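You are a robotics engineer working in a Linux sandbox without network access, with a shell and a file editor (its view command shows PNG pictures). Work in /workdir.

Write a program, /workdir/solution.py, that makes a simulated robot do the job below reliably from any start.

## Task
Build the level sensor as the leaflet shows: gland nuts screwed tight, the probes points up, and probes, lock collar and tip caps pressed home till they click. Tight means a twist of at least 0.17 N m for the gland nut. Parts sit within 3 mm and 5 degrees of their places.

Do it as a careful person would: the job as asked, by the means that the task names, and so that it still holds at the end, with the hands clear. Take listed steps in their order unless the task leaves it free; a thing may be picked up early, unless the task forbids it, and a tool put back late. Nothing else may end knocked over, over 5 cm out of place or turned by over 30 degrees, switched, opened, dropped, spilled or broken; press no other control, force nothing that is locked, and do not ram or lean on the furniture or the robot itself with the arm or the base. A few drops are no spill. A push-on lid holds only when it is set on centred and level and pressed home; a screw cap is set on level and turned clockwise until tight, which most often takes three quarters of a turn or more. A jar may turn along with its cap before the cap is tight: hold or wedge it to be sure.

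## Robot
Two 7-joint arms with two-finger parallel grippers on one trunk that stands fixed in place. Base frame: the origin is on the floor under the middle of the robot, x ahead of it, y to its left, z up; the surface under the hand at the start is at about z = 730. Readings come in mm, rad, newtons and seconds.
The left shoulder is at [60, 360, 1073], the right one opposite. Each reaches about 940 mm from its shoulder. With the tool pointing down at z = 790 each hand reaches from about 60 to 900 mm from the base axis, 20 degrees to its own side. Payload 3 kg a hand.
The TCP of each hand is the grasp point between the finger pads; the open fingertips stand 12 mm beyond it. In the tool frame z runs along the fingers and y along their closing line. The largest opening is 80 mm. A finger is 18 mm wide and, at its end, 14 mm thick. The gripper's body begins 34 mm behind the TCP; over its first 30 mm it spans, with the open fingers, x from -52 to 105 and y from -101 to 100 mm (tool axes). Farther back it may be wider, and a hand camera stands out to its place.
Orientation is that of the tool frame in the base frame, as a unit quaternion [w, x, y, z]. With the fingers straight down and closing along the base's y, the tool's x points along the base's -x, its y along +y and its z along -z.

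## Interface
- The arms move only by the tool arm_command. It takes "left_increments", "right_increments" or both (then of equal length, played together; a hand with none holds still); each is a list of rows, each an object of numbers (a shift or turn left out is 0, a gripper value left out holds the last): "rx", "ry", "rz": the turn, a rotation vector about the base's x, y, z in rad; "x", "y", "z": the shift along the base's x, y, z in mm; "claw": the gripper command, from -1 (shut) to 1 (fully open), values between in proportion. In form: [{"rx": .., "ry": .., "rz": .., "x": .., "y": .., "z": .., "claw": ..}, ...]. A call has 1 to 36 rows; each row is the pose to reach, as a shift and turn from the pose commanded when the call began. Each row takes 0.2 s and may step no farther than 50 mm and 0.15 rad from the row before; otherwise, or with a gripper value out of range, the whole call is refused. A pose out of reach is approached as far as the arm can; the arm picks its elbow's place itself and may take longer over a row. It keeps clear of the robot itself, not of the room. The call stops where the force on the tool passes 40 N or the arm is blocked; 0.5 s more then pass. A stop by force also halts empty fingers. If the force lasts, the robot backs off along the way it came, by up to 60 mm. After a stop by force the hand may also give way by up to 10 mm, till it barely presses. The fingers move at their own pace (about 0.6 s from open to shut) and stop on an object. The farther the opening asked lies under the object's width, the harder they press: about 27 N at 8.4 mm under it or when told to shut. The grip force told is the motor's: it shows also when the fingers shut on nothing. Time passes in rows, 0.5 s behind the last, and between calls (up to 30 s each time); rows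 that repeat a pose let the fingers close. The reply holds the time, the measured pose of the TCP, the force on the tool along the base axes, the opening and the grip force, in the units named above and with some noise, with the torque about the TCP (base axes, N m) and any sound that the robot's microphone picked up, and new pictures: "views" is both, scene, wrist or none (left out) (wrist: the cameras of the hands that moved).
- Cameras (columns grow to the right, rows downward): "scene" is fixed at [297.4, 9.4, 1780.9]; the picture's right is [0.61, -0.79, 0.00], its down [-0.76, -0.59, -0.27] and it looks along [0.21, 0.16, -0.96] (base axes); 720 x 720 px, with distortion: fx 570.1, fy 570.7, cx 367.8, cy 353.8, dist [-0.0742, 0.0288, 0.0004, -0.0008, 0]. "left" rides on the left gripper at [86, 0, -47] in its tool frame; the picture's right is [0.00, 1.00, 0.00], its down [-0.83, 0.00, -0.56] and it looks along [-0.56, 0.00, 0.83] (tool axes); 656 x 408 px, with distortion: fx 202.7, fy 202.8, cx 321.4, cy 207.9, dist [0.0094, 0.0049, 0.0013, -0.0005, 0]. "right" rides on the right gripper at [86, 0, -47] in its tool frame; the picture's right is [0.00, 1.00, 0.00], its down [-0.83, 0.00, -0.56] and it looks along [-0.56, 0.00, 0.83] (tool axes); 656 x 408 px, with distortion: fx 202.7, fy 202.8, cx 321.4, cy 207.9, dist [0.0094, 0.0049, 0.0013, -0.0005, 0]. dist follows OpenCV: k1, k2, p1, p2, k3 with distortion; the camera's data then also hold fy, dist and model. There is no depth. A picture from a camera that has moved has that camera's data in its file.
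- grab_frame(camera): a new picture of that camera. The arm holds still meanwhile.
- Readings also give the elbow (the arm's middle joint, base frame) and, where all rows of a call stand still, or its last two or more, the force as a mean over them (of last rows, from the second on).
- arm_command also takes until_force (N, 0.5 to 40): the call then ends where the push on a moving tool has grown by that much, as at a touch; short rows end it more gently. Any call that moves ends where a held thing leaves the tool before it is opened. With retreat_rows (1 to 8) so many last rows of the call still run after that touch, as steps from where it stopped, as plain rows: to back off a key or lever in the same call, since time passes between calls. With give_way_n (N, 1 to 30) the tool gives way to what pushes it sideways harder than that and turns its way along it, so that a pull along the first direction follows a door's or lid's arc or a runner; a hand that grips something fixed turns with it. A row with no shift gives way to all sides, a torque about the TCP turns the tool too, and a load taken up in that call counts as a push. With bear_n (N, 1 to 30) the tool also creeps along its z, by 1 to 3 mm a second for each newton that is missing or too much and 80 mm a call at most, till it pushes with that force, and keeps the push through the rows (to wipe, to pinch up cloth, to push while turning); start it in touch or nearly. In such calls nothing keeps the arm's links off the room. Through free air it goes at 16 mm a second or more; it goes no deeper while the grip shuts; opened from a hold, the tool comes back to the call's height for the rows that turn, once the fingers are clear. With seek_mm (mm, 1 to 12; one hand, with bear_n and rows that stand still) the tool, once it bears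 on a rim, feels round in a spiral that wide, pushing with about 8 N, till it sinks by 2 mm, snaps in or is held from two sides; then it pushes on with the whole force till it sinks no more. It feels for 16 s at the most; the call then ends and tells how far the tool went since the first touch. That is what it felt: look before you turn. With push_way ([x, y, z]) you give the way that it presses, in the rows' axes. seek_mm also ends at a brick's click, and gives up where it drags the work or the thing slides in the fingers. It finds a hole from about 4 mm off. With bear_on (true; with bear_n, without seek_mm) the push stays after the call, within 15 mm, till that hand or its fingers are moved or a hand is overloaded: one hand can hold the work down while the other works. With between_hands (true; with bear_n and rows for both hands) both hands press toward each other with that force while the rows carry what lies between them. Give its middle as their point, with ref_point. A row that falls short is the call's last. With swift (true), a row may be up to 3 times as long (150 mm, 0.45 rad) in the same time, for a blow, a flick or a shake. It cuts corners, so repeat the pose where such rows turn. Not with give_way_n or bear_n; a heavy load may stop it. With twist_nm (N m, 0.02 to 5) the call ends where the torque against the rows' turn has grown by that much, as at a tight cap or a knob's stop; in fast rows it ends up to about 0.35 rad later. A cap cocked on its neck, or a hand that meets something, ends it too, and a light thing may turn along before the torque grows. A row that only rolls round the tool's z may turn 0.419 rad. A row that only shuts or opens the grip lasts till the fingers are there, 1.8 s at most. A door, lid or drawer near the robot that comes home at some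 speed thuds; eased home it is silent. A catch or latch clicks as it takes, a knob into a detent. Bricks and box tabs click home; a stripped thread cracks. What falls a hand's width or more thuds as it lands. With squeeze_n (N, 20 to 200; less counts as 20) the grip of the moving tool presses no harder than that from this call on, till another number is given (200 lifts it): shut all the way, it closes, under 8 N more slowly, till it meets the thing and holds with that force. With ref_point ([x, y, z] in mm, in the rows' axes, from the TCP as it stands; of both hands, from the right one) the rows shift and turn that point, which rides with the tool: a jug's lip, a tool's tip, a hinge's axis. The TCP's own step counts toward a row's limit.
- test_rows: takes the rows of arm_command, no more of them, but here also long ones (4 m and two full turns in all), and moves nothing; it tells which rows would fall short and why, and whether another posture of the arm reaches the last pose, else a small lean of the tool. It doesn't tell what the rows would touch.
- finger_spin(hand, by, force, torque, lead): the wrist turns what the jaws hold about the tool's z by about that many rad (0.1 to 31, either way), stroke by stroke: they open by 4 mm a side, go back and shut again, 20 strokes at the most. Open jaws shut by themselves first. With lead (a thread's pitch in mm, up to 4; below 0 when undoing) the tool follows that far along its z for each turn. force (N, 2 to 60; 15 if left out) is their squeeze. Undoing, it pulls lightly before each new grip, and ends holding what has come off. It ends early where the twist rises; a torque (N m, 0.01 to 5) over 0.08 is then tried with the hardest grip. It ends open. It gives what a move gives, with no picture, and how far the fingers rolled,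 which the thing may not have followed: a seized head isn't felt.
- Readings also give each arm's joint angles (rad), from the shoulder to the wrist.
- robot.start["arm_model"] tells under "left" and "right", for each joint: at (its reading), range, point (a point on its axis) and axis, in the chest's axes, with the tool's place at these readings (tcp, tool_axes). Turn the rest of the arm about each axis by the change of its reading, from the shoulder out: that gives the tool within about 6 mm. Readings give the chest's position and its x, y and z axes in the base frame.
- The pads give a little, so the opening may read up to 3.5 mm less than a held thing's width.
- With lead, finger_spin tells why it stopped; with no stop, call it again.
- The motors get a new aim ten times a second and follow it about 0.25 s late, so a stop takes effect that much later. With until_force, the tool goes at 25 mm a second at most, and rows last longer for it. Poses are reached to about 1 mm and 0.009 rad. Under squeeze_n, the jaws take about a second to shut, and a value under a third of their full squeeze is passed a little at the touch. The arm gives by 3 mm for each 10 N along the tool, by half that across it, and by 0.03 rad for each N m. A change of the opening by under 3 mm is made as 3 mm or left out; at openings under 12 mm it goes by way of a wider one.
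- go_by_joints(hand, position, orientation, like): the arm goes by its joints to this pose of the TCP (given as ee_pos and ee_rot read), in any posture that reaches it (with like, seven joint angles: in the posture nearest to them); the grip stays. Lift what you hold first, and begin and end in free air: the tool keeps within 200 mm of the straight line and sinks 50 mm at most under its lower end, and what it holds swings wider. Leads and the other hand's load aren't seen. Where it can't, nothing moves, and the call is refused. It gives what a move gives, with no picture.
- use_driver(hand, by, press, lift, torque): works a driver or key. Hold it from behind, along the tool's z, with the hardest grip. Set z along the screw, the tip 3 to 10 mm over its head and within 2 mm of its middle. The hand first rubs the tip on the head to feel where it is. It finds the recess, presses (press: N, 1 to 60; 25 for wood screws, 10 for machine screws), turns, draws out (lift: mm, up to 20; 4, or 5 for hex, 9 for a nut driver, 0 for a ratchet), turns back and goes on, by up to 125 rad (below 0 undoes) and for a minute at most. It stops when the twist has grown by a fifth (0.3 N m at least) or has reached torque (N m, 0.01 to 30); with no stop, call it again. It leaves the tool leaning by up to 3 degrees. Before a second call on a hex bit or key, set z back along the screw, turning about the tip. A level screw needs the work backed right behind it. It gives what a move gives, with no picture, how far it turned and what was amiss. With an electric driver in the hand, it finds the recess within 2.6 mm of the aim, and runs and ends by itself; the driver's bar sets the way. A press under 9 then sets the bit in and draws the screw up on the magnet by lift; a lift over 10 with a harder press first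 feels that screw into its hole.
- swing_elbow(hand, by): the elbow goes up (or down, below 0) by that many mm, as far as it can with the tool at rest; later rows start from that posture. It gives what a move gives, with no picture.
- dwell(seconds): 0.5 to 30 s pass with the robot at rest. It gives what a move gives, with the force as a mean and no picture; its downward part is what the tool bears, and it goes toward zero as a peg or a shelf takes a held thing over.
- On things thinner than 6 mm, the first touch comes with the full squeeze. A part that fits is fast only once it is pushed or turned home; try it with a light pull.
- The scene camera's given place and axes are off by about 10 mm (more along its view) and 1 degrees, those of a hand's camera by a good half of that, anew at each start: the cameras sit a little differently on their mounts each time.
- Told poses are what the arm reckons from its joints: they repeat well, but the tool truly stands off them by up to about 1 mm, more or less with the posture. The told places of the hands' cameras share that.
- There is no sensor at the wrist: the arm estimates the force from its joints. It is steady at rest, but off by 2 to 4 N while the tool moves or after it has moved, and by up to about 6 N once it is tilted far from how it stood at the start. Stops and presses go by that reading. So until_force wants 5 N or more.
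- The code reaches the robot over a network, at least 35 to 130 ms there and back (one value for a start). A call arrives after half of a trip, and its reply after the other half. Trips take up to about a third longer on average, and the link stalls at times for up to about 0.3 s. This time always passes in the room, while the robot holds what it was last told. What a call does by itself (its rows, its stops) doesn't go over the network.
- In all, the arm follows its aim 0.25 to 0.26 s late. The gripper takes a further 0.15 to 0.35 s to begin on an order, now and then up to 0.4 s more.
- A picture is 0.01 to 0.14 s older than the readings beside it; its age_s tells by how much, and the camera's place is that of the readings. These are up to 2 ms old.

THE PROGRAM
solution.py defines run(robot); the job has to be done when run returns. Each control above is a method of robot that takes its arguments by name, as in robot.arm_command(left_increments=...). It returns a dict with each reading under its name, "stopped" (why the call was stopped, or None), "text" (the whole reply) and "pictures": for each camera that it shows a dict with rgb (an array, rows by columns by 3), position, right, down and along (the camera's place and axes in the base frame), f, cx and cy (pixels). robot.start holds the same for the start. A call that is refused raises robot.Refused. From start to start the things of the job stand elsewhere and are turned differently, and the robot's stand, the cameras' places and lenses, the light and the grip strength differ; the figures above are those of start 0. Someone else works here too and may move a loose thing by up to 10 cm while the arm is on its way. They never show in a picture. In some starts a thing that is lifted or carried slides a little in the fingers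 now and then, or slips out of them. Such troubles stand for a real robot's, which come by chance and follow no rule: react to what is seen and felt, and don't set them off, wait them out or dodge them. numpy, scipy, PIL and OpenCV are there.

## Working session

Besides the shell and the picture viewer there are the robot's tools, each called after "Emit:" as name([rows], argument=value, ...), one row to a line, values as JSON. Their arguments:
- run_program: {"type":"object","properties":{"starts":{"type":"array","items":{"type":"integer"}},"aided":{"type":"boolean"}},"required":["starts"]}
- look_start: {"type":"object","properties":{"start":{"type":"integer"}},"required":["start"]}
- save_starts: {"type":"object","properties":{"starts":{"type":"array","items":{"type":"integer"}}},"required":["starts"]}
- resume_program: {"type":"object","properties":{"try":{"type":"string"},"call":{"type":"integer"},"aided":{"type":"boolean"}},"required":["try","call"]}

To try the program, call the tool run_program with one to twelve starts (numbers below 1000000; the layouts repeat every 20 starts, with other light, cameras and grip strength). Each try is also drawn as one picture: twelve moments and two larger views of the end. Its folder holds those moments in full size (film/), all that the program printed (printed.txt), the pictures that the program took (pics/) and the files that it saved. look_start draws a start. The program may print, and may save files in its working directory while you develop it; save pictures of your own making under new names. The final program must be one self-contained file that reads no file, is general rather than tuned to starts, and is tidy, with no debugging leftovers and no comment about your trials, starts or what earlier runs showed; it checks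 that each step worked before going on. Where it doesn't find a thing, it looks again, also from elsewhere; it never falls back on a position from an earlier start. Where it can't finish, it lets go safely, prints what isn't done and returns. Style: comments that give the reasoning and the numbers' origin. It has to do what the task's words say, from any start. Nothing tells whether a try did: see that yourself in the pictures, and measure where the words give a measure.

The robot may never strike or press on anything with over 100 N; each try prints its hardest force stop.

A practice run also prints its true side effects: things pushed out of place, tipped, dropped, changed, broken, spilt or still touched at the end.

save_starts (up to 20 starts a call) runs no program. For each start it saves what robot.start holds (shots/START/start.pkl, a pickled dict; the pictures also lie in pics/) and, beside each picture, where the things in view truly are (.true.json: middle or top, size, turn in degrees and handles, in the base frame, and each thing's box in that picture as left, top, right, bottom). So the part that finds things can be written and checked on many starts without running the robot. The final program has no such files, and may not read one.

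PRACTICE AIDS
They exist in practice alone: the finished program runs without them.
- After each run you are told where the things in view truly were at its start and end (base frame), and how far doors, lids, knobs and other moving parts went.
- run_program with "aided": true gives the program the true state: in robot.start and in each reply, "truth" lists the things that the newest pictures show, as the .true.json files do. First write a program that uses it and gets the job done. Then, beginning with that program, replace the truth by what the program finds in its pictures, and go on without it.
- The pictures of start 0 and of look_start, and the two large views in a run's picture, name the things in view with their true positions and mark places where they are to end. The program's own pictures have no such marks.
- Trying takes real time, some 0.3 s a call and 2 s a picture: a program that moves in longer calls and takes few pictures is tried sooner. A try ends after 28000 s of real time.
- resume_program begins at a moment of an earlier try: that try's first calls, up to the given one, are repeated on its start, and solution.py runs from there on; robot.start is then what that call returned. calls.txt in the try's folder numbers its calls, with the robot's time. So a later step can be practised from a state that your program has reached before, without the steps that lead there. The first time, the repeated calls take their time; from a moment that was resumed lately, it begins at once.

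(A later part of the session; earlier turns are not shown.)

```bash
cd /workdir; wc -l src/*; cat src/00_head* src/10_geometry*
```

```text
    9 src/00_head.py
  119 src/10_geometry.py
  238 src/20_sight.py
  143 src/30_things.py
  263 src/40_scene.py
  270 src/50_hand.py
  115 src/60_survey.py
  541 src/70_job.py
 1698 total
"""Builds the level sensor as its leaflet shows.

The hand cameras are calibrated on the two boards, and every part is found by its
colour and measured by fitting its shape to the edges in several pictures. The left
hand stands the head where both arms reach it and brings gasket, plate and probes;
the right hand brings nuts, sleeves, spacer, collar and caps. Each step goes round
the same loop - look, pick, measure in the fingers, feel the way in, fasten - till
pictures, clicks and twist agree that the part is home.
"""
import itertools
import re
from collections import namedtuple
from functools import lru_cache

import cv2
import numpy as np
from scipy.ndimage import map_coordinates
from scipy.spatial.transform import Rotation

# ---------------------------------------------------------------------------
# Geometry. Lengths are in mm and angles in degrees; a pose is a 4 x 4 matrix.
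# ---------------------------------------------------------------------------

UP = np.array([0., 0., 1.])
FINGERS_DOWN = np.diag([-1., 1., -1., 1.])


def pose_of(place, rotation=np.eye(3)):
    pose = np.eye(4)
    pose[:3, :3], pose[:3, 3] = rotation, place
    return pose


def frame(place=(0, 0, 0), yaw=0., tilt=0., roll=0.):
    """The pose whose z axis leans by `tilt` toward the bearing `yaw`, and whose y axis rises by `roll`."""
    (cy, ct, cr), (sy, st, sr) = np.cos(np.radians([yaw, tilt, roll])), np.sin(np.radians([yaw, tilt, roll]))
    return pose_of(place, [[cy * ct - sy * sr * st, -sy * cr, cy * st + sy * sr * ct],
                           [sy * ct + cy * sr * st, cy * cr, sy * st - cy * sr * ct], [-cr * st, sr, cr * ct]])


def nudge(step):
    """The pose of a shift (mm) and a rotation vector (degrees)."""
    return pose_of(step[:3], cv2.Rodrigues(np.radians(step[3:6]))[0])


def inverse(pose):
    return pose_of(-pose[:3, 3] @ pose[:3, :3], pose[:3, :3].T)


def carry(pose, points):
    return np.asarray(points, float) @ pose[:3, :3].T + pose[:3, 3]


def bearing(vector):
    return np.degrees(np.arctan2(vector[1], vector[0]))


def heading(yaw):
    return frame(yaw=yaw)[:3, 0]


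def tilt_of(pose):
    return np.degrees(np.arccos(np.clip(pose[2, 2], -1, 1)))


def wrap(angle, period=360):
    return (angle + period / 2) % period - period / 2


def apart(a, b):
    """The distance of two places as seen from above."""
    return np.hypot(a[0] - b[0], a[1] - b[1])


def spread(low, high, step):
    return np.linspace(low, high, int(np.ceil(abs(high - low) / step)) + 1)


def block(xs, ys, zs, step=1e9):
    """Points on the edges and faces of a box, at most `step` apart."""
    grid = np.stack(np.meshgrid(*[spread(*ends, step) for ends in (xs, ys, zs)]), -1).reshape(-1, 3)
    return grid[((grid == grid.min(0)) | (grid == grid.max(0))).any(1)]


def slab(length, width, zs, at=(0, 0), step=1e9):
    return block((-length / 2, length / 2), (-width / 2, width / 2), zs, step) + (*at, 0)


def lathe(profile, at=(0, 0), sides=20):
    """Points on a body of revolution with this profile of (radius, height)."""
    angles = np.arange(sides) * 2 * np.pi / sides
    return np.vstack([np.c_[at[0] + r * np.cos(angles), at[1] + r * np.sin(angles), np.full(sides, z)]
                      for r, z in profile])


def rod(radius, zs, at=(0, 0), sides=12):
    return lathe([(radius, z) for z in zs], at, sides)


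class Stance(namedtuple('Stance', 'place yaw lean roll', defaults=(0., 0.))):
    """A pose of the TCP. The camera looks along `yaw`, a positive `lean` raises it, and `roll` is the
    slope of the closing line. Unlike a matrix, the yaw keeps count of whole turns, as the wrist has to."""

    @staticmethod
    def of(tool):
        return Stance(tool[:3, 3], bearing(tool[:3, 1]) - 90,
                      *np.degrees([np.arctan2(tool[2, 0], -tool[2, 2]), np.arcsin(np.clip(tool[2, 1], -1, 1))]))

    @property
    def pose(self):
        return frame(*self) @ FINGERS_DOWN

    def shifted(self, step):
        return self._replace(place=self.place + step)

    def raised(self, by):
        return self.shifted(UP * by)


def path_through(stances, shift, turn):
    """The way through these stances in even steps of at most `shift` and `turn`, without its start."""
    table = np.array([[*stance.place, *stance[1:]] for stance in stances])
    shifts, turns = np.linalg.norm(np.diff(table, axis=0).reshape(-1, 2, 3), axis=2).T
    ends = np.cumsum([0, *np.maximum(shifts / shift, turns / turn) + 1e-9])
    steps = np.array([np.interp(spread(0, ends[-1], 1)[1:], ends, column) for column in table.T]).T
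    return [Stance(step[:3], *step[3:]) for step in steps]
```

```bash
cd /workdir; cat src/50_hand*
```

```text
# ---------------------------------------------------------------------------
# The hands.
# ---------------------------------------------------------------------------

class Mishap(Exception):
    """Something went wrong that another go may put right."""


class NoWay(Mishap):
    """None of the ways to do something is clear and in reach."""


class Link:
    """The robot, its newest readings, and how often a click fit was heard to take or to come loose."""

    def __init__(self, robot):
        self.robot, self.reading, self.snaps, self.pops = robot, robot.start, 0, 0

    def call(self, control, **arguments):
        try:
            self.reading = getattr(self.robot, control)(**arguments)
        except self.robot.Refused as refusal:
            raise Mishap(f'the robot refused a move: {refusal}') from None
        heard = str(self.reading.get('heard', ''))
        self.snaps, self.pops = self.snaps + heard.count('snap'), self.pops + heard.count('pop')
        return self.reading['stopped']


# One way to do something: the stance to go to, one that has to be in reach from
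# there, the opening to arrive with and the width that the fingers will shut on.
Choice = namedtuple('Choice', 'cost stance then gap width', defaults=(None, None, None))


class Hand:
    WIDE = 80.
    SPAN = 712.   # from the shoulder to the wrist; the stretched arm makes 719

    def __init__(self, link, scene, side):
        self.link, self.scene, self.side = link, scene, side
        self.leftward = 1 if side == 'left' else -1
        self.shoulder = np.array(link.reading['chest position']) + (60, 360 * self.leftward, 0)
        self.rest = np.array([330., 90 + 470 * self.leftward, 1100.])   # out of the other hand's way
        self.easy_joints = list(link.reading[side + '_joint angles'])
        self.lens = Lens(link.reading['pictures'][side])
        self.margin = 30.   # until the camera is calibrated, things may stand 15 mm off
        self.load = self.grip = self.load_width = None   # the part in the fingers and its pose in tool axes
        self.misses = 0                                  # how often it has missed its seat in this grip

    @property
    def tool(self):
        w, *xyz = self.link.reading[self.side + '_ee_rot']
        return pose_of(self.link.reading[self.side + '_ee_pos'], Rotation.from_quat([*xyz, w]).as_matrix())

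    @property
    def gap(self):
        return self.link.reading[self.side + '_finger_gap']

    @property
    def push(self):
        return self.link.reading[self.side + '_ft_force'][2]

    @property
    def stance(self):
        return self.wound(Stance.of(self.tool))

    @property
    def load_points(self):
        if not self.load:
            return ()
        shape = self.load.shape
        return carry(self.grip, slab(shape.length, shape.width, (0, shape.height), step=8))

    def twist(self, stance):
        """How far the last joint is from the middle of its range, which runs 164 degrees each way."""
        return wrap(stance.yaw - bearing(stance.place - self.shoulder) + 45 * self.leftward)

    def wound(self, stance):
        """The same pose, with the whole turns of its yaw as the wrist has them."""
        return stance._replace(yaw=bearing(stance.place - self.shoulder) - 45 * self.leftward + self.twist(stance))

    def strain(self, stance):
        """A cost for stances near the limits of the arm or the room. The wrist is 207 mm
        behind the TCP and 88 mm aside; upper arm and forearm are 327 and 393 mm long."""
        pose = stance.pose
        along = pose[:3, 2]
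        wrist = stance.place - 207 * along - self.shoulder
        aside = wrist - (wrist @ along) * along
        wrist -= 88 * aside / np.linalg.norm(aside)
        span, twist = np.linalg.norm(wrist), abs(self.twist(stance))
        if not 200 < span < self.SPAN or twist > 150 or not self.scene.within_room(carry(pose, HAND_CORNERS)):
            return np.inf
        # With the elbow up, the wrist bends only one way from straight: down and toward the robot.
        dip = np.degrees(np.arccos(wrist[2] / span) + np.arccos((span ** 2 + 393 ** 2 - 327 ** 2) / (786 * span)))
        bend = along @ frame(yaw=bearing(wrist), tilt=dip + 12)[:3, 0]
        return 0.5 * max(span - self.SPAN + 25, 0) + 0.02 * twist + 0.2 * max(twist - 120, 0) + 100 * max(0.1 - bend, 0)

    def rows(self, path):
        start, last, rows = self.tool, np.zeros(3), []
        for stance in path:
            turn = Rotation.from_matrix(stance.pose[:3, :3] @ start[:3, :3].T).as_rotvec()
            if np.linalg.norm(turn - last) > np.pi:   # past half a turn, the vector would jump
                turn *= 1 - 2 * np.pi / np.linalg.norm(turn)
            last = turn
            rows.append(dict(zip(('x', 'y', 'z', 'rx', 'ry', 'rz'), [*(stance.place - start[:3, 3]), *turn])))
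        return rows

    def send(self, rows, **options):
        """Play rows. With until_force, tells whether they ended at a touch; any other stop is a mishap."""
        rows = [{name: float(value) for name, value in row.items()} for row in rows]
        stopped = self.link.call('arm_command', **{self.side + '_increments': rows}, **options)
        upset = stopped and 'until_force' not in options
        if self.load:
            self.load.pose = self.tool @ self.grip
            if upset:
                self.link.call('dwell', seconds=1.5)   # for the fingers to close, if they are empty
            if not self.shut_on(self.load_width):
                lost, self.load = self.load, None
                self.scene.lose(lost)
                raise Mishap(f'the {lost.shape.name} slipped out of the fingers')
        if upset:
            raise Mishap(f'the {self.side} arm was stopped: {stopped}')
        return bool(stopped)

    def shut_on(self, width):
        return abs(self.gap + 0.5 - width) < 2   # the pads give by about 0.5 mm

    def open(self, gap):
        if abs(self.gap - gap) > 1.5:
            self.send([{'claw': min(gap, self.WIDE) / 40 - 1}])

    def take(self, part, width):
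        self.send([{'claw': -1}])
        if not self.shut_on(width):
            found = self.gap
            self.open(max(found, width) + 8)
            raise Mishap(f'the fingers shut to {found:.1f} mm, which is not the {part.shape.name}')
        grip = inverse(self.tool) @ part.pose
        if part.shape is not HEAD and abs(grip[1, 2]) < 0.5:   # flat pads centre a thing and turn it parallel
            grip = frame((grip[0, 3], 0, grip[2, 3]), tilt=np.degrees(np.arctan2(grip[0, 2], grip[2, 2])))
        self.load, self.grip, self.load_width, self.misses = part, grip, width, 0
        part.pose = self.tool @ grip

    def release(self):
        self.load = None
        self.open(self.load_width + 9)

    def follow(self, *stances, pace=40.):
        """Go through these stances, `pace` mm to a row; tells whether the arm got there."""
        path = path_through([self.stance, *map(self.wound, stances)], pace, 7)
        for first in range(0, len(path), 35):
            stretch = path[first:first + 35]
            rows = self.rows(stretch)
            self.send(rows + rows[-1:])
            short = inverse(self.tool) @ stretch[-1].pose
            if np.linalg.norm(short[:3, 3]) > 8 or Rotation.from_matrix(short[:3, :3]).magnitude() > 0.06:
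                return False
        return True

    def settle(self, miss):
        """Shift till miss() is nought. The arm falls short of a small step, so it may take some goes."""
        for _ in range(3):
            if np.linalg.norm(miss()) > 0.3:
                self.send([dict(zip('xyz', miss()))] * 2)

    def rise(self, by):
        if by > 0.1:
            self.send([{'z': z} for z in spread(0, by, 15)[1:]])

    def lower(self, by, force, pace=4.):
        """Go straight down till the push has grown by `force`; tells whether it did."""
        return by > 0.1 and self.send([{'z': -z} for z in spread(0, by, max(pace, by / 35))[1:]], until_force=force)

    def route(self, goal, gap, room):
        """The way across from over the start to over the goal, no higher than the things on it call for.
        A load is kept low, so that it hasn't far to fall, but over any small part that may have strayed."""
        start, goal = self.stance, self.wound(goal)
        inner = [start, goal]
        if abs(goal.yaw - start.yaw) > 20:   # a hand that leans far can't swing round, nor one near a wall
            inner = [end._replace(lean=np.clip(end.lean, -35, 35)) for end in inner]
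            if not all(self.scene.within_room(carry(step.pose, HAND_CORNERS)) for step in path_through(inner, 30, 10)):
                inner = [end._replace(place=np.r_[np.clip(end.place[:2], *self.scene.table + ((0, 220), (-220, -220))),
                                                  end.place[2]]) for end in inner]
        steps, load = [start] + path_through([step.raised(-step.place[2]) for step in (start, *inner, goal)], 12, 4), self.load_points
        needs = np.array([step.place[2] + room.lift(step, [gap], load) + 8 for step in steps])
        needs[0] = start.place[2] + max(room.lift(start, [self.gap, (self.gap + gap) / 2, gap], load) + 8, 0)
        if self.load:
            floor = [TABLE + 32 + step.place[2] - carry(step.pose, load)[:, 2].min() for step in steps]
            needs[-1] = max(needs[-1], goal.place[2])
            away = np.maximum(np.abs(np.subtract.outer(*[np.arange(len(steps))] * 2)) - 2, 0)
            heights = (np.maximum(needs, floor) - 18 * away).max(1)
        else:
            needs[0] = start.place[2] + room.lift(start, [self.gap, (self.gap + gap) / 2, gap]) + 8
            heights = np.linspace(*np.maximum([start.place[2], goal.place[2]], needs.max()), len(steps))
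        return [step.raised(height - step.place[2]) for step, height in zip(steps, heights)]

    def reaches(self, way, ends):
        path = [way[0], *path_through(way, 90, 20)[-33:], *map(self.wound, ends)]
        rows = [{name: float(value) for name, value in row.items()} for row in self.rows(path)]
        return 'fall short' not in self.link.robot.test_rows(**{self.side + '_increments': rows})['text']

    def travel(self, choices, untangled=False):
        """Go by the cheapest of the choices that the arm can follow through, and return it."""
        room, failed = Clearance(self.scene, self.margin, [self.load]), []
        for choice in sorted((each for each in choices if each.cost < np.inf), key=lambda each: each.cost):
            goal, gap = choice.stance, choice.gap or self.gap
            if len(failed) > 20 or any(np.abs(goal.pose - other.pose)[:3, :3].max() < 0.1
                                       and apart(goal.place, other.place) < 30 for other in failed):
                continue
            way = self.route(goal, gap, room)
            if self.reaches(way, [goal, choice.then or goal]):
                self.rise(way[0].place[2] - self.stance.place[2])
                self.open(gap)
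                # The way down is so slow that a hit would stay under 100 N.
                if self.follow(*way[1:], pace=25 if self.load else 40) and (
                        way[-1].place[2] < goal.place[2] + 0.5 or self.follow(goal, pace=14)):
                    self.raise_elbow()
                    return choice
            failed.append(goal)
        if failed and not untangled:
            self.untangle()
            return self.travel(choices, untangled=True)
        raise NoWay(f'the {self.side} arm found no way to where it has to go')

    def raise_elbow(self):
        """Left to itself the elbow drifts sideways, where the wall and the tall parts are."""
        aside = heading(bearing(carry(self.tool, (0, 0, -207)) - self.shoulder) + 90)
        if abs((self.link.reading[self.side + '_elbow'] - self.shoulder) @ aside) > 160:
            self.link.call('swing_elbow', hand=self.side, by=250)

    def untangle(self):
        """Get back to a posture like the first. The move may sag by 50 mm, and the leaflet is 265 mm high."""
        height = TABLE + 340 + (self.load.shape.size if self.load else 0) / 2
        self.rise(height - self.stance.place[2])
        if self.stance.place[2] > height - 20:
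            self.link.call('go_by_joints', hand=self.side, position=[*map(float, self.rest[:2]), float(height + 30)],
                           orientation=[0, 0, 1, 0], like=self.easy_joints)

    def park(self):
        if apart(self.stance.place, self.rest) > 20:
            self.travel([Choice(abs(yaw), Stance(self.rest, yaw)) for yaw in (0, -45, 45)])

    def look(self):
        picture = self.link.robot.grab_frame(camera=self.side)['pictures'][self.side]
        return View(picture, self.lens, self.tool, self.gap)

    def look_round(self, target, count, rise=25., without=(), best_slant=30.):
        """Pictures of a place from different sides, as near as the surroundings allow. `rise` is the
        least height of the TCP over it. A slant of 30 degrees shows top and side, in the picture's middle."""
        gap, load = self.gap if self.load else self.WIDE, self.load_points
        room, blocking = Clearance(self.scene, self.margin, [self.load]), self.scene.relief(2, [self.load, *without])
        choices = []
        for yaw, ahead in itertools.product(range(0, 360, 15), (130, 70, 25, -20, -70)):
            stance = Stance(target + heading(yaw) * ahead + UP * rise, yaw)
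            stance = self.wound(stance.raised(max(room.lift(stance, [gap], load) + 9, 0)))
            sight = carry(stance.pose, (86, 0, -47)) - target
            slant = np.degrees(np.arctan2(86 - ahead, sight[2]))
            hidden = blocking.depth_of(target + np.linspace(0.15, 1, 60)[:, None] * sight) > 0
            cost = 0.3 * np.linalg.norm(sight) + abs(slant - best_slant) + 80 * hidden + self.strain(stance)
            choices.append(Choice(cost, stance, gap=gap))

        views, yaws = [], []
        for _ in range(count):
            def further_cost(yaw):
                return sum(1.5 * max(75 - abs(wrap(yaw - used)), 0) for used in yaws) + 0.1 * abs(yaw - self.stance.yaw)
            chosen = self.travel([each._replace(cost=each.cost + further_cost(each.stance.yaw)) for each in choices])
            yaws.append(chosen.stance.yaw)
            views.append(self.look())
        return views
```

```bash
cd /workdir; cat src/20_sight* src/30_things*
```

```text
# ---------------------------------------------------------------------------
# Seeing. Colours say roughly where a thing is; its outlines say exactly.
# ---------------------------------------------------------------------------

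TABLE_RGB = np.array([100., 118., 98.])   # every camera is balanced to show the table so


def ramp(value, none, full):
    return np.clip((value - none) / (full - none), 0, 1)


def hue_near(view, red, blue, red_reach, blue_reach):
    off = np.hypot((view.red - red) / red_reach, (view.blue - blue) / blue_reach)
    return ramp(off, 1.4, 0.6)


def glint(view):
    """Thin light lines: a probe that has fallen mirrors the ceiling. Table and wood are alike in this mix."""
    pale = cv2.GaussianBlur(view.rgb[..., ::2].min(2), (0, 0), 0.6)
    return ramp(cv2.morphologyEx(pale, cv2.MORPH_TOPHAT, cv2.getStructuringElement(cv2.MORPH_ELLIPSE, (11, 11))), 6, 30)


# How much each pixel looks like a material, from 0 to 1. red and blue are
# log(R/G) and log(B/G), which shade hardly changes; light is G over the table's G.
LOOKS = {
    'table': lambda v: hue_near(v, -0.17, -0.18, 0.11, 0.11) * ramp(v.light, 0.35, 0.55),
    'wood': lambda v: hue_near(v, 0.21, -0.43, 0.14, 0.17) * ramp(v.light, 0.5, 0.7),
    'white': lambda v: hue_near(v, 0.02, -0.07, 0.14, 0.15) * ramp(v.light, 0.9, 1.2),
    'steel': lambda v: hue_near(v, 0.02, -0.1, 0.11, 0.17) * ramp(v.light, 0.3, 0.5),
    'glint': glint,
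    'blue': lambda v: ramp(v.blue - v.red, 0.15, 0.4),
    'rust': lambda v: hue_near(v, 0.8, -0.37, 0.3, 0.3),
    'brass': lambda v: (np.maximum(ramp(v.blue, -0.5, -0.65), ramp(v.blue, -0.2, -0.3) * ramp(v.light, 1.6, 1.8))
                        * ramp(v.red, -0.28, -0.15) * ramp(v.red + 0.35 * v.blue, 0.22, 0.12)),
    'orange': lambda v: ramp(v.red + 0.35 * v.blue, 0.09, 0.18) * ramp(v.blue, -0.5, -0.62),
    'yellow': lambda v: ramp(v.blue, -0.8, -1.4) * ramp(abs(v.red - 0.25), 0.35, 0.2),
    'red': lambda v: ramp(v.red, 0.6, 1.0) * ramp(v.blue, -0.85, -0.6),
    'green': lambda v: ramp(v.red, -0.25, -0.55) * ramp(v.blue, -0.4, -0.65),
    'black': lambda v: (ramp(v.light, 0.68, 0.45) * ramp(v.red, 0.55, 0.35) * ramp(v.blue, -0.8, -0.55)
                        * np.maximum(ramp(v.red, -0.12, -0.03), ramp(v.light, 0.3, 0.18))),
}

# The mix of R, G and B that is higher inside an outline than around it. A mix is
# linear, so blur doesn't move the edge. None takes any step in colour.
EDGES = {
    'wood': (1, -1, 0), 'blue': (-1, 0, 1), 'black': (-0.4, -0.4, -0.2), 'white': (0, 0, 1),
    'rust': (1, -1, 0), 'orange': (1, -1, 0), 'red': (1, -1, 0), 'green': (-1, 0.7, -0.3),
    'yellow': (0.4, 0.4, -1), 'stud': (1, 0, -1), 'hole': (-0.4, -0.4, -0.2), 'steel': None, 'brass': None,
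}


class Lens:
    """What is learnt about one hand's camera and holds for all its pictures."""

    def __init__(self, picture):
        self.matrix = np.array([[picture['f'], 0, picture['cx']], [0, picture['fy'], picture['cy']], [0, 0, 1.]])
        self.size = picture['rgb'].shape[1::-1]
        self.maps = cv2.initUndistortRectifyMap(self.matrix, np.array(picture['dist'], float), None,
                                                self.matrix, self.size, cv2.CV_32FC1)
        self.gain = np.ones(3)
        self.mount = np.zeros(6)   # from the told place of the camera to the true one


class View:
    """An undistorted picture, with the pose and the opening of the hand that took it."""

    def __init__(self, picture, lens, tool, gap):
        self.lens, self.tool, self.gap = lens, tool, gap
        self.told = pose_of(picture['position'], np.array([picture[k] for k in ('right', 'down', 'along')]).T)
        self.raw = cv2.remap(picture['rgb'].astype(np.float32), *lens.maps, cv2.INTER_CUBIC,
                             borderMode=cv2.BORDER_REPLICATE).clip(0, 255)
        self.balance()

    def balance(self):
        self.rgb = self.raw * self.lens.gain.astype(np.float32)
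        r, g, b = cv2.split(cv2.GaussianBlur(self.rgb, (0, 0), 0.6) + 4)   # the 4 calms the grain in the dark
        self.red, self.blue, self.light = np.log(r / g), np.log(b / g), g / (TABLE_RGB[1] + 4)
        self.looks = {}

    def look(self, material):
        if material not in self.looks:
            self.looks[material] = LOOKS[material](self).astype(np.float32)
        return self.looks[material]

    def colours(self, pixels):
        return np.stack([sample(self.rgb[..., i], pixels) for i in range(3)], -1)

    def camera(self, mount=None):
        return self.told @ nudge(self.lens.mount if mount is None else mount)

    def project(self, points, mount=None):
        seen = carry(inverse(self.camera(mount)), points)
        seen[..., 2] = np.maximum(seen[..., 2], 5)
        return (seen @ self.lens.matrix.T)[..., :2] / seen[..., 2:]

    def paint(self, mask, points, value, rim=0):
        pixels = np.clip(self.project(points), -4000, 4000)
        hull = cv2.convexHull(np.round(pixels * 8).astype(np.int32))
        cv2.fillConvexPoly(mask, hull, value, cv2.LINE_8, 3)
        if rim:
            cv2.polylines(mask, [hull], True, value, 2 * rim, cv2.LINE_8, 3)

    def clear_of(self, pieces=(), fingers=True):
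        """The mask of the pixels that show neither the hand nor these convex pieces."""
        mask = np.zeros(self.rgb.shape[:2], np.uint8)
        mask[5:-26, 7:-7] = 1   # the rims are made up by undistorting; the palm shows in the last rows
        for box in finger_boxes(self.gap) if fingers else ():
            self.paint(mask, carry(self.tool, block(*box)), 0, 3)
        for piece in pieces:
            self.paint(mask, piece, 0, 2)
        return mask


def sample(image, pixels):
    return map_coordinates(image, [pixels[..., 1], pixels[..., 0]], order=1, mode='constant')


def likeness(material, points, views, masks, unseen=0.):
    """How much the points, a grid or a list of rows of them, look like the material in the views that show
    them. A thing that is nearer or farther falls on other points in each view, and so fades."""
    total = count = 0
    for view, mask in zip(views, masks):
        pixels = view.project(points).astype(np.float32)
        shown = cv2.remap(mask, pixels, None, cv2.INTER_NEAREST)
        total = total + shown * cv2.remap(view.look(material), pixels, None, cv2.INTER_LINEAR)
        count = count + shown
    return np.where(count, total / np.maximum(count, 1 + (len(views) > 2)), unseen).astype(np.float32)


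Marks = namedtuple('Marks', 'first second share normal edge strong')


def trace(view, mask, pixels, material, reach):
    """Walk round the convex outline of `pixels` and find the picture's edge
    within `reach` pixels of each step."""
    hull = cv2.convexHull(pixels.astype(np.float32), returnPoints=False)[:, 0]
    after = np.roll(hull, -1)
    sides = pixels[after] - pixels[hull]
    lengths = np.linalg.norm(sides, axis=1) + 1e-9
    ends = np.cumsum(lengths)
    count = int(np.clip(ends[-1] / 2, 12, 300))
    walked = (np.arange(count) + 0.5) * ends[-1] / count
    side = np.searchsorted(ends, walked)
    share = 1 - ((ends[side] - walked) / lengths[side])[:, None]
    spots = pixels[hull[side]] + share * sides[side]
    normals = sides[side][:, ::-1] * (1, -1) / lengths[side][:, None]
    shown = sample(mask, spots) > 0
    side, share, spots, normals = side[shown], share[shown], spots[shown], normals[shown]

    offsets = np.arange(-reach - 1.25, reach + 1.3, 0.5)
    across = spots[:, None] + offsets[:, None] * normals[:, None]
    colours = view.colours(across)
    steps, offsets = colours[:, :-3] - colours[:, 3:], offsets[:-3] + 0.75
    steps = np.linalg.norm(steps, axis=2) if EDGES[material] is None else steps @ EDGES[material]
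    likely = steps * np.exp(-0.5 * (offsets / reach) ** 2)
    if material in LOOKS:   # an edge that has the right colour inside it, and there only, comes first
        inside, outside = (sample(view.look(material), spots[:, None] + (offsets + by)[:, None] * normals[:, None])
                           for by in (-1.5, 2))
        likely *= (0.3 + inside) * (1.2 - outside)
    best = np.argmax(likely[:, 1:-1], axis=1) + 1
    before, peak, behind = (steps[np.arange(len(best)), best + i] for i in (-1, 0, 1))
    between = np.clip(0.5 * (before - behind) / np.minimum(before - 2 * peak + behind, -1e-6), -1, 1)
    edges = spots + (offsets[best] + 0.5 * between)[:, None] * normals
    return Marks(hull[side], after[side], share, normals, edges, peak > 6)   # the grain makes steps of up to 6


def adjust(outlines, doubt, views, masks, reaches=(6, 3, 2, 2)):
    """Find the numbers x for which outlines(x, view), a list of (pixels, material), lie on
    the edges in the views. x is expected within `doubt` of zero. Also returns how
    well the outlines in sight lie on an edge, from 0 to 1."""
    free = np.diag(np.array(doubt, float))[np.nonzero(doubt)]
    scaled = np.zeros(len(free))
    for reach in reaches:
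        marks = [[trace(view, mask, pixels, material, reach) for pixels, material in outlines(scaled @ free, view)]
                 for view, mask in zip(views, masks)]
        strong = np.concatenate([mark.strong for row in marks for mark in row])

        def misses(scaled):
            return np.concatenate([
                ((pixels[m.first] * (1 - m.share) + pixels[m.second] * m.share - m.edge) * m.normal).sum(1)
                for view, row in zip(views, marks) for (pixels, _), m in zip(outlines(scaled @ free, view), row)])

        miss = misses(scaled)
        slopes = np.array([(misses(scaled + probe) - miss) / 0.01 for probe in 0.01 * np.eye(len(free))]).T
        step = np.zeros(len(free))
        for _ in range(6):
            weights = strong / (1 + ((miss + slopes @ step) / (0.25 * reach)) ** 2)   # other things' edges count little
            step = -np.linalg.solve(slopes.T @ (slopes * weights[:, None]) + np.eye(len(free)),
                                    slopes.T @ (weights * miss) + scaled)
        scaled = scaled + step
    on_edge = strong / (1 + misses(scaled) ** 2)
    return scaled @ free, on_edge.sum() / max(len(on_edge), 20)


class Chart:
    """A square grid laid over the table, onto which pictures are thrown."""

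    def __init__(self, middle, reach, step):
        self.step = step
        line = np.arange(-reach, reach + step / 2, step)
        self.xy = np.stack(np.meshgrid(middle[0] + line, middle[1] + line, indexing='ij'), -1)

    def of(self, material, height, views, masks, unseen=0.):
        """How much each cell looks like the material if it lies at this height."""
        return likeness(material, np.dstack([self.xy, np.broadcast_to(height, self.xy.shape[:2])]), views, masks, unseen)

    def cover(self, layer, yaw, length, width, ahead=0.):
        """The mean of the layer under a rectangle that is turned by yaw, for each cell."""
        half = int((abs(ahead) + np.hypot(length, width) / 2) / self.step) + 1
        along, across = carry(frame(yaw=-yaw), np.dstack([*np.mgrid[-half:half + 1, -half:half + 1] * self.step,
                                                          np.zeros((2 * half + 1,) * 2)])).transpose(2, 0, 1)[:2]
        kernel = (ramp(abs(along - ahead) - length / 2, self.step / 2, -self.step / 2)
                  * ramp(abs(across) - width / 2, self.step / 2, -self.step / 2))
        return cv2.filter2D(layer, -1, (kernel / kernel.sum()).astype(np.float32), borderType=cv2.BORDER_CONSTANT)

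    def patch(self, layer, yaw, length, width, rim):
        """How much more the layer holds in a rectangle than in a rim round it, up to 1."""
        share = length * width / ((length + 2 * rim) * (width + 2 * rim))
        inner = self.cover(layer, yaw, length, width)
        return inner - (self.cover(layer, yaw, length + 2 * rim, width + 2 * rim) - share * inner) / (1 - share)

    def peaks(self, score, yaws, spacing, count=1):
        """The best (score, place, yaw) of score(yaw), at least `spacing` apart."""
        scores = np.array([score(yaw) for yaw in yaws])
        best, found = scores.max(0), []
        for _ in range(count):
            cell = np.unravel_index(np.argmax(best), best.shape)
            found.append((best[cell], self.xy[cell], yaws[np.argmax(scores[:, cell[0], cell[1]])]))
            best = np.where(np.linalg.norm(self.xy - self.xy[cell], axis=2) < spacing, -9, best)
        return found


def finger_boxes(gap):
    """Each finger's end, its slant and its root as (xs, ys, zs) in tool axes."""
    steps = [((0, 14.3), (-6, 12)), ((7, 23), (-14, -6)), ((13, 32), (-34, -14))]
    return [((-9.5, 9.5), sorted(side * (gap / 2 + y) for y in ys), zs) for ys, zs in steps for side in (-1, 1)]


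# ---------------------------------------------------------------------------
# The kit. Sizes are measured on the parts. Each shape has its origin in the
# middle of its foot, with x along its length and z up as it is built in.
# ---------------------------------------------------------------------------

TABLE = 730.
PITCH = 46.          # from stud to stud
BOARD_HEIGHT = 9.
SUPPORT_TOP = 21.    # over the table: gasket, plate and spacer wait on two ribs each
LEAFLET_LEAN = 29.


class Shape:
    """Convex solids, each (points, material), of which the first is the body. Solids of no
    material are only obstacles. Holes are rings of points in the top or the foot. `hold`
    is the height at which the middle of the pads takes the thing from above."""

    def __init__(self, name, solids, holes=(), hold=0., reversible=False):
        self.name, self.solids, self.holes, self.hold, self.reversible = name, solids, holes, hold, reversible
        body, self.material = solids[0]
        self.length, self.width, self.height = np.ptp(body, axis=0)
        self.round = abs(self.length - self.width) < 1
        self.size = max(self.length, self.height)
        self.small = self.size < 30
        self.bulk = [points for points, _ in solids]
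        self.outlined = [solid for solid in solids if solid[1]]


def turned(name, material, profile, holes, hold, reversible=False):
    return Shape(name, [(lathe(profile), material)], [lathe([hole]) for hole in holes], hold, reversible)


def bar(name, material, length, width, height, bore, hold):
    return Shape(name, [(slab(length, width, (0, height)), material)],
                 [lathe([(bore, height)], (k * PITCH, 0)) for k in (-1, 0, 1)], hold)


def board(name, fittings):
    return Shape(name, [(slab(260, 250, (0, BOARD_HEIGHT)), 'wood')] + fittings)


def ribs(x, y, length):
    return [(slab(length, 9, (BOARD_HEIGHT, SUPPORT_TOP), (x, y + side * 23)), None) for side in (-1, 1)]


def pins(radius, height, places, material='black'):
    return [(rod(radius, (BOARD_HEIGHT, BOARD_HEIGHT + height), at), material) for at in places]


HEAD = Shape('sensor head', [(slab(155.5, 75.3, (0.5, 43.5)), 'blue'), (slab(20, 20, (12, 32), (87, 0)), None)]
             + [(rod(6, (44, 63.5), (k * PITCH, 0), 20), 'stud') for k in (-1, 0, 1)], hold=34)
GASKET = bar('gasket', 'rust', 136, 40, 4, bore=6.6, hold=5)
PLATE = bar('mounting plate', 'steel', 184, 50, 5, bore=6.6, hold=5)
PLATE.outlined = [(slab(184, 50, (4.7, 5)), 'steel')]   # its sides mirror what it lies on
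SPACER = bar('spacer bar', 'white', 116, 22, 9, bore=2.6, hold=7)
NUT = turned('gland nut', 'brass', [(11.8, 0), (11.8, 14), (10.7, 18)], [(2.9, 18), (6.2, 0)], hold=14)
PROBE = turned('probe', 'steel', [(2, 0), (2, 191.5), (0.45, 199)], [], hold=181)
SLEEVES = {colour: turned(colour + ' sleeve', colour, [(5.8, 0), (5.8, 122)], [(2.5, 122), (2.5, 0)], 114, True)
           for colour in ('yellow', 'red', 'green')}
COLLAR = turned('lock collar', 'orange', [(7.8, 0), (7.8, 10)], [(2.3, 10), (2.3, 0)], 11, True)
CAP = turned('tip cap', 'black', [(5.8, 0), (5.8, 19.5), (3.8, 22)], [], hold=15)

# What the two boards hold in fixed slots, as (shape, x, y, height over the table).
ROD_SLOTS = [(GASKET, -62, 0, SUPPORT_TOP), (PLATE, 10, 0, SUPPORT_TOP)] + [(PROBE, 85, y, 13) for y in (-15, 35, 85)]
SLEEVE_SLOTS = [(SPACER, 20, 40, SUPPORT_TOP)] + [
    (SLEEVES[colour], 90, y, BOARD_HEIGHT) for colour, y in (('green', 20), ('yellow', -35), ('red', -90))]
ROD_BOARD = board('board of the probes', ribs(-62, 0, 50) + ribs(10, 0, 60)
                  + [(slab(25, 129.3, (BOARD_HEIGHT, 43.2), (85.2, 35)), 'black')])
SLEEVE_BOARD = board('board of the sleeves', ribs(20, 40, 32) + pins(5, 6.5, [(-72, y) for y in (90, 40, -10)])
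                     + pins(1.7, 8.5, [(-72, -59), (-72, -99), (-25, -99), (20, -58)], None)
                     + pins(2, 50, [slot[1:3] for slot in SLEEVE_SLOTS[1:]], None))

# An A3 sheet that leans back; as an obstacle it is a flight of steps.
LEAFLET = Shape('leaflet', [(carry(frame(tilt=LEAFLET_LEAN), slab(0.1, 420, (0, 301))), 'white')])
LEAFLET.bulk = [block((z * np.tan(np.radians(LEAFLET_LEAN)) - 3, 200), (-214, 214), (0, z + 4))
                for z in range(0, 263, 4)]


class Seat(namedtuple('Seat', 'shape stud foot mouth fastening')):
    """Where a part goes. The studs count -1, 0, 1 toward the cable gland.
    Over the table, the part's foot first meets the work at `mouth` and ends at `foot`."""

    def __str__(self):
        which = ('on the outer stud', 'in the middle', 'at the cable gland')[self.stud + 1]
        return f'{self.shape.name} {which}' if self.shape.round else self.shape.name


# The leaflet's steps. The heights add up from the head's top at 44, its studs' at 64
# and the probes' points at 234.5.
STUDS = (1, 0, -1)
SEATS = ([Seat(GASKET, 0, 44, 64, 'lay'), Seat(PLATE, 0, 48, 64, 'lay')]
         + [Seat(NUT, stud, 53, 64, 'screw') for stud in STUDS]
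         + [Seat(PROBE, stud, 35.5, 71, 'click') for stud in STUDS]
         + [Seat(SLEEVES[colour], stud, 71, 234.5, 'lay')
            for colour, stud in (('yellow', -1), ('red', 0), ('green', 1))]
         + [Seat(SPACER, 0, 193, 234.5, 'lay'), Seat(COLLAR, 0, 203, 234.5, 'click')]
         + [Seat(CAP, stud, 219.5, 234.5, 'click') for stud in STUDS])


class Part:
    """A thing and where it is believed to be."""

    def __init__(self, shape, pose):
        self.shape, self.pose = shape, pose
        self.tries = []   # the hands that have gone to pick it up

    @property
    def foot(self):
        return self.pose[:3, 3]

    @property
    def axis(self):
        return self.pose[:3, 2]

    @property
    def middle(self):
        return carry(self.pose, (0, 0, self.shape.height / 2))

    @property
    def stands_tall(self):
        return self.shape.round and not self.shape.small and abs(self.axis[2]) > 0.95

    @property
    def solids(self):
        return [carry(self.pose, points) for points, _ in self.shape.solids]

    def end_for_end(self):
        return Part(self.shape, self.pose @ frame((0, 0, self.shape.height), tilt=180))

    def outlines_from(self, view):
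        """The (points, material) that have an outline in this view. A hole seen at a slant has none."""
        eye = carry(inverse(self.pose), view.camera()[:3, 3])
        facing = [hole for hole in self.shape.holes
                  if (eye - hole[0])[2] * np.sign(hole[0, 2] - 1) > 0.4 * np.linalg.norm(eye - hole[0])]
        return self.shape.outlined + [(hole, 'hole') for hole in facing]


def resting(shape, place, ground, yaw, tilt=0.):
    """A part with its middle over `place` and its lowest point on the ground."""
    lift = abs(np.cos(np.radians(tilt))) * shape.height / 2 + np.sin(np.radians(tilt)) * shape.width / 2
    return Part(shape, frame((*place[:2], ground + lift), yaw, tilt) @ frame((0, 0, -shape.height / 2)))
```

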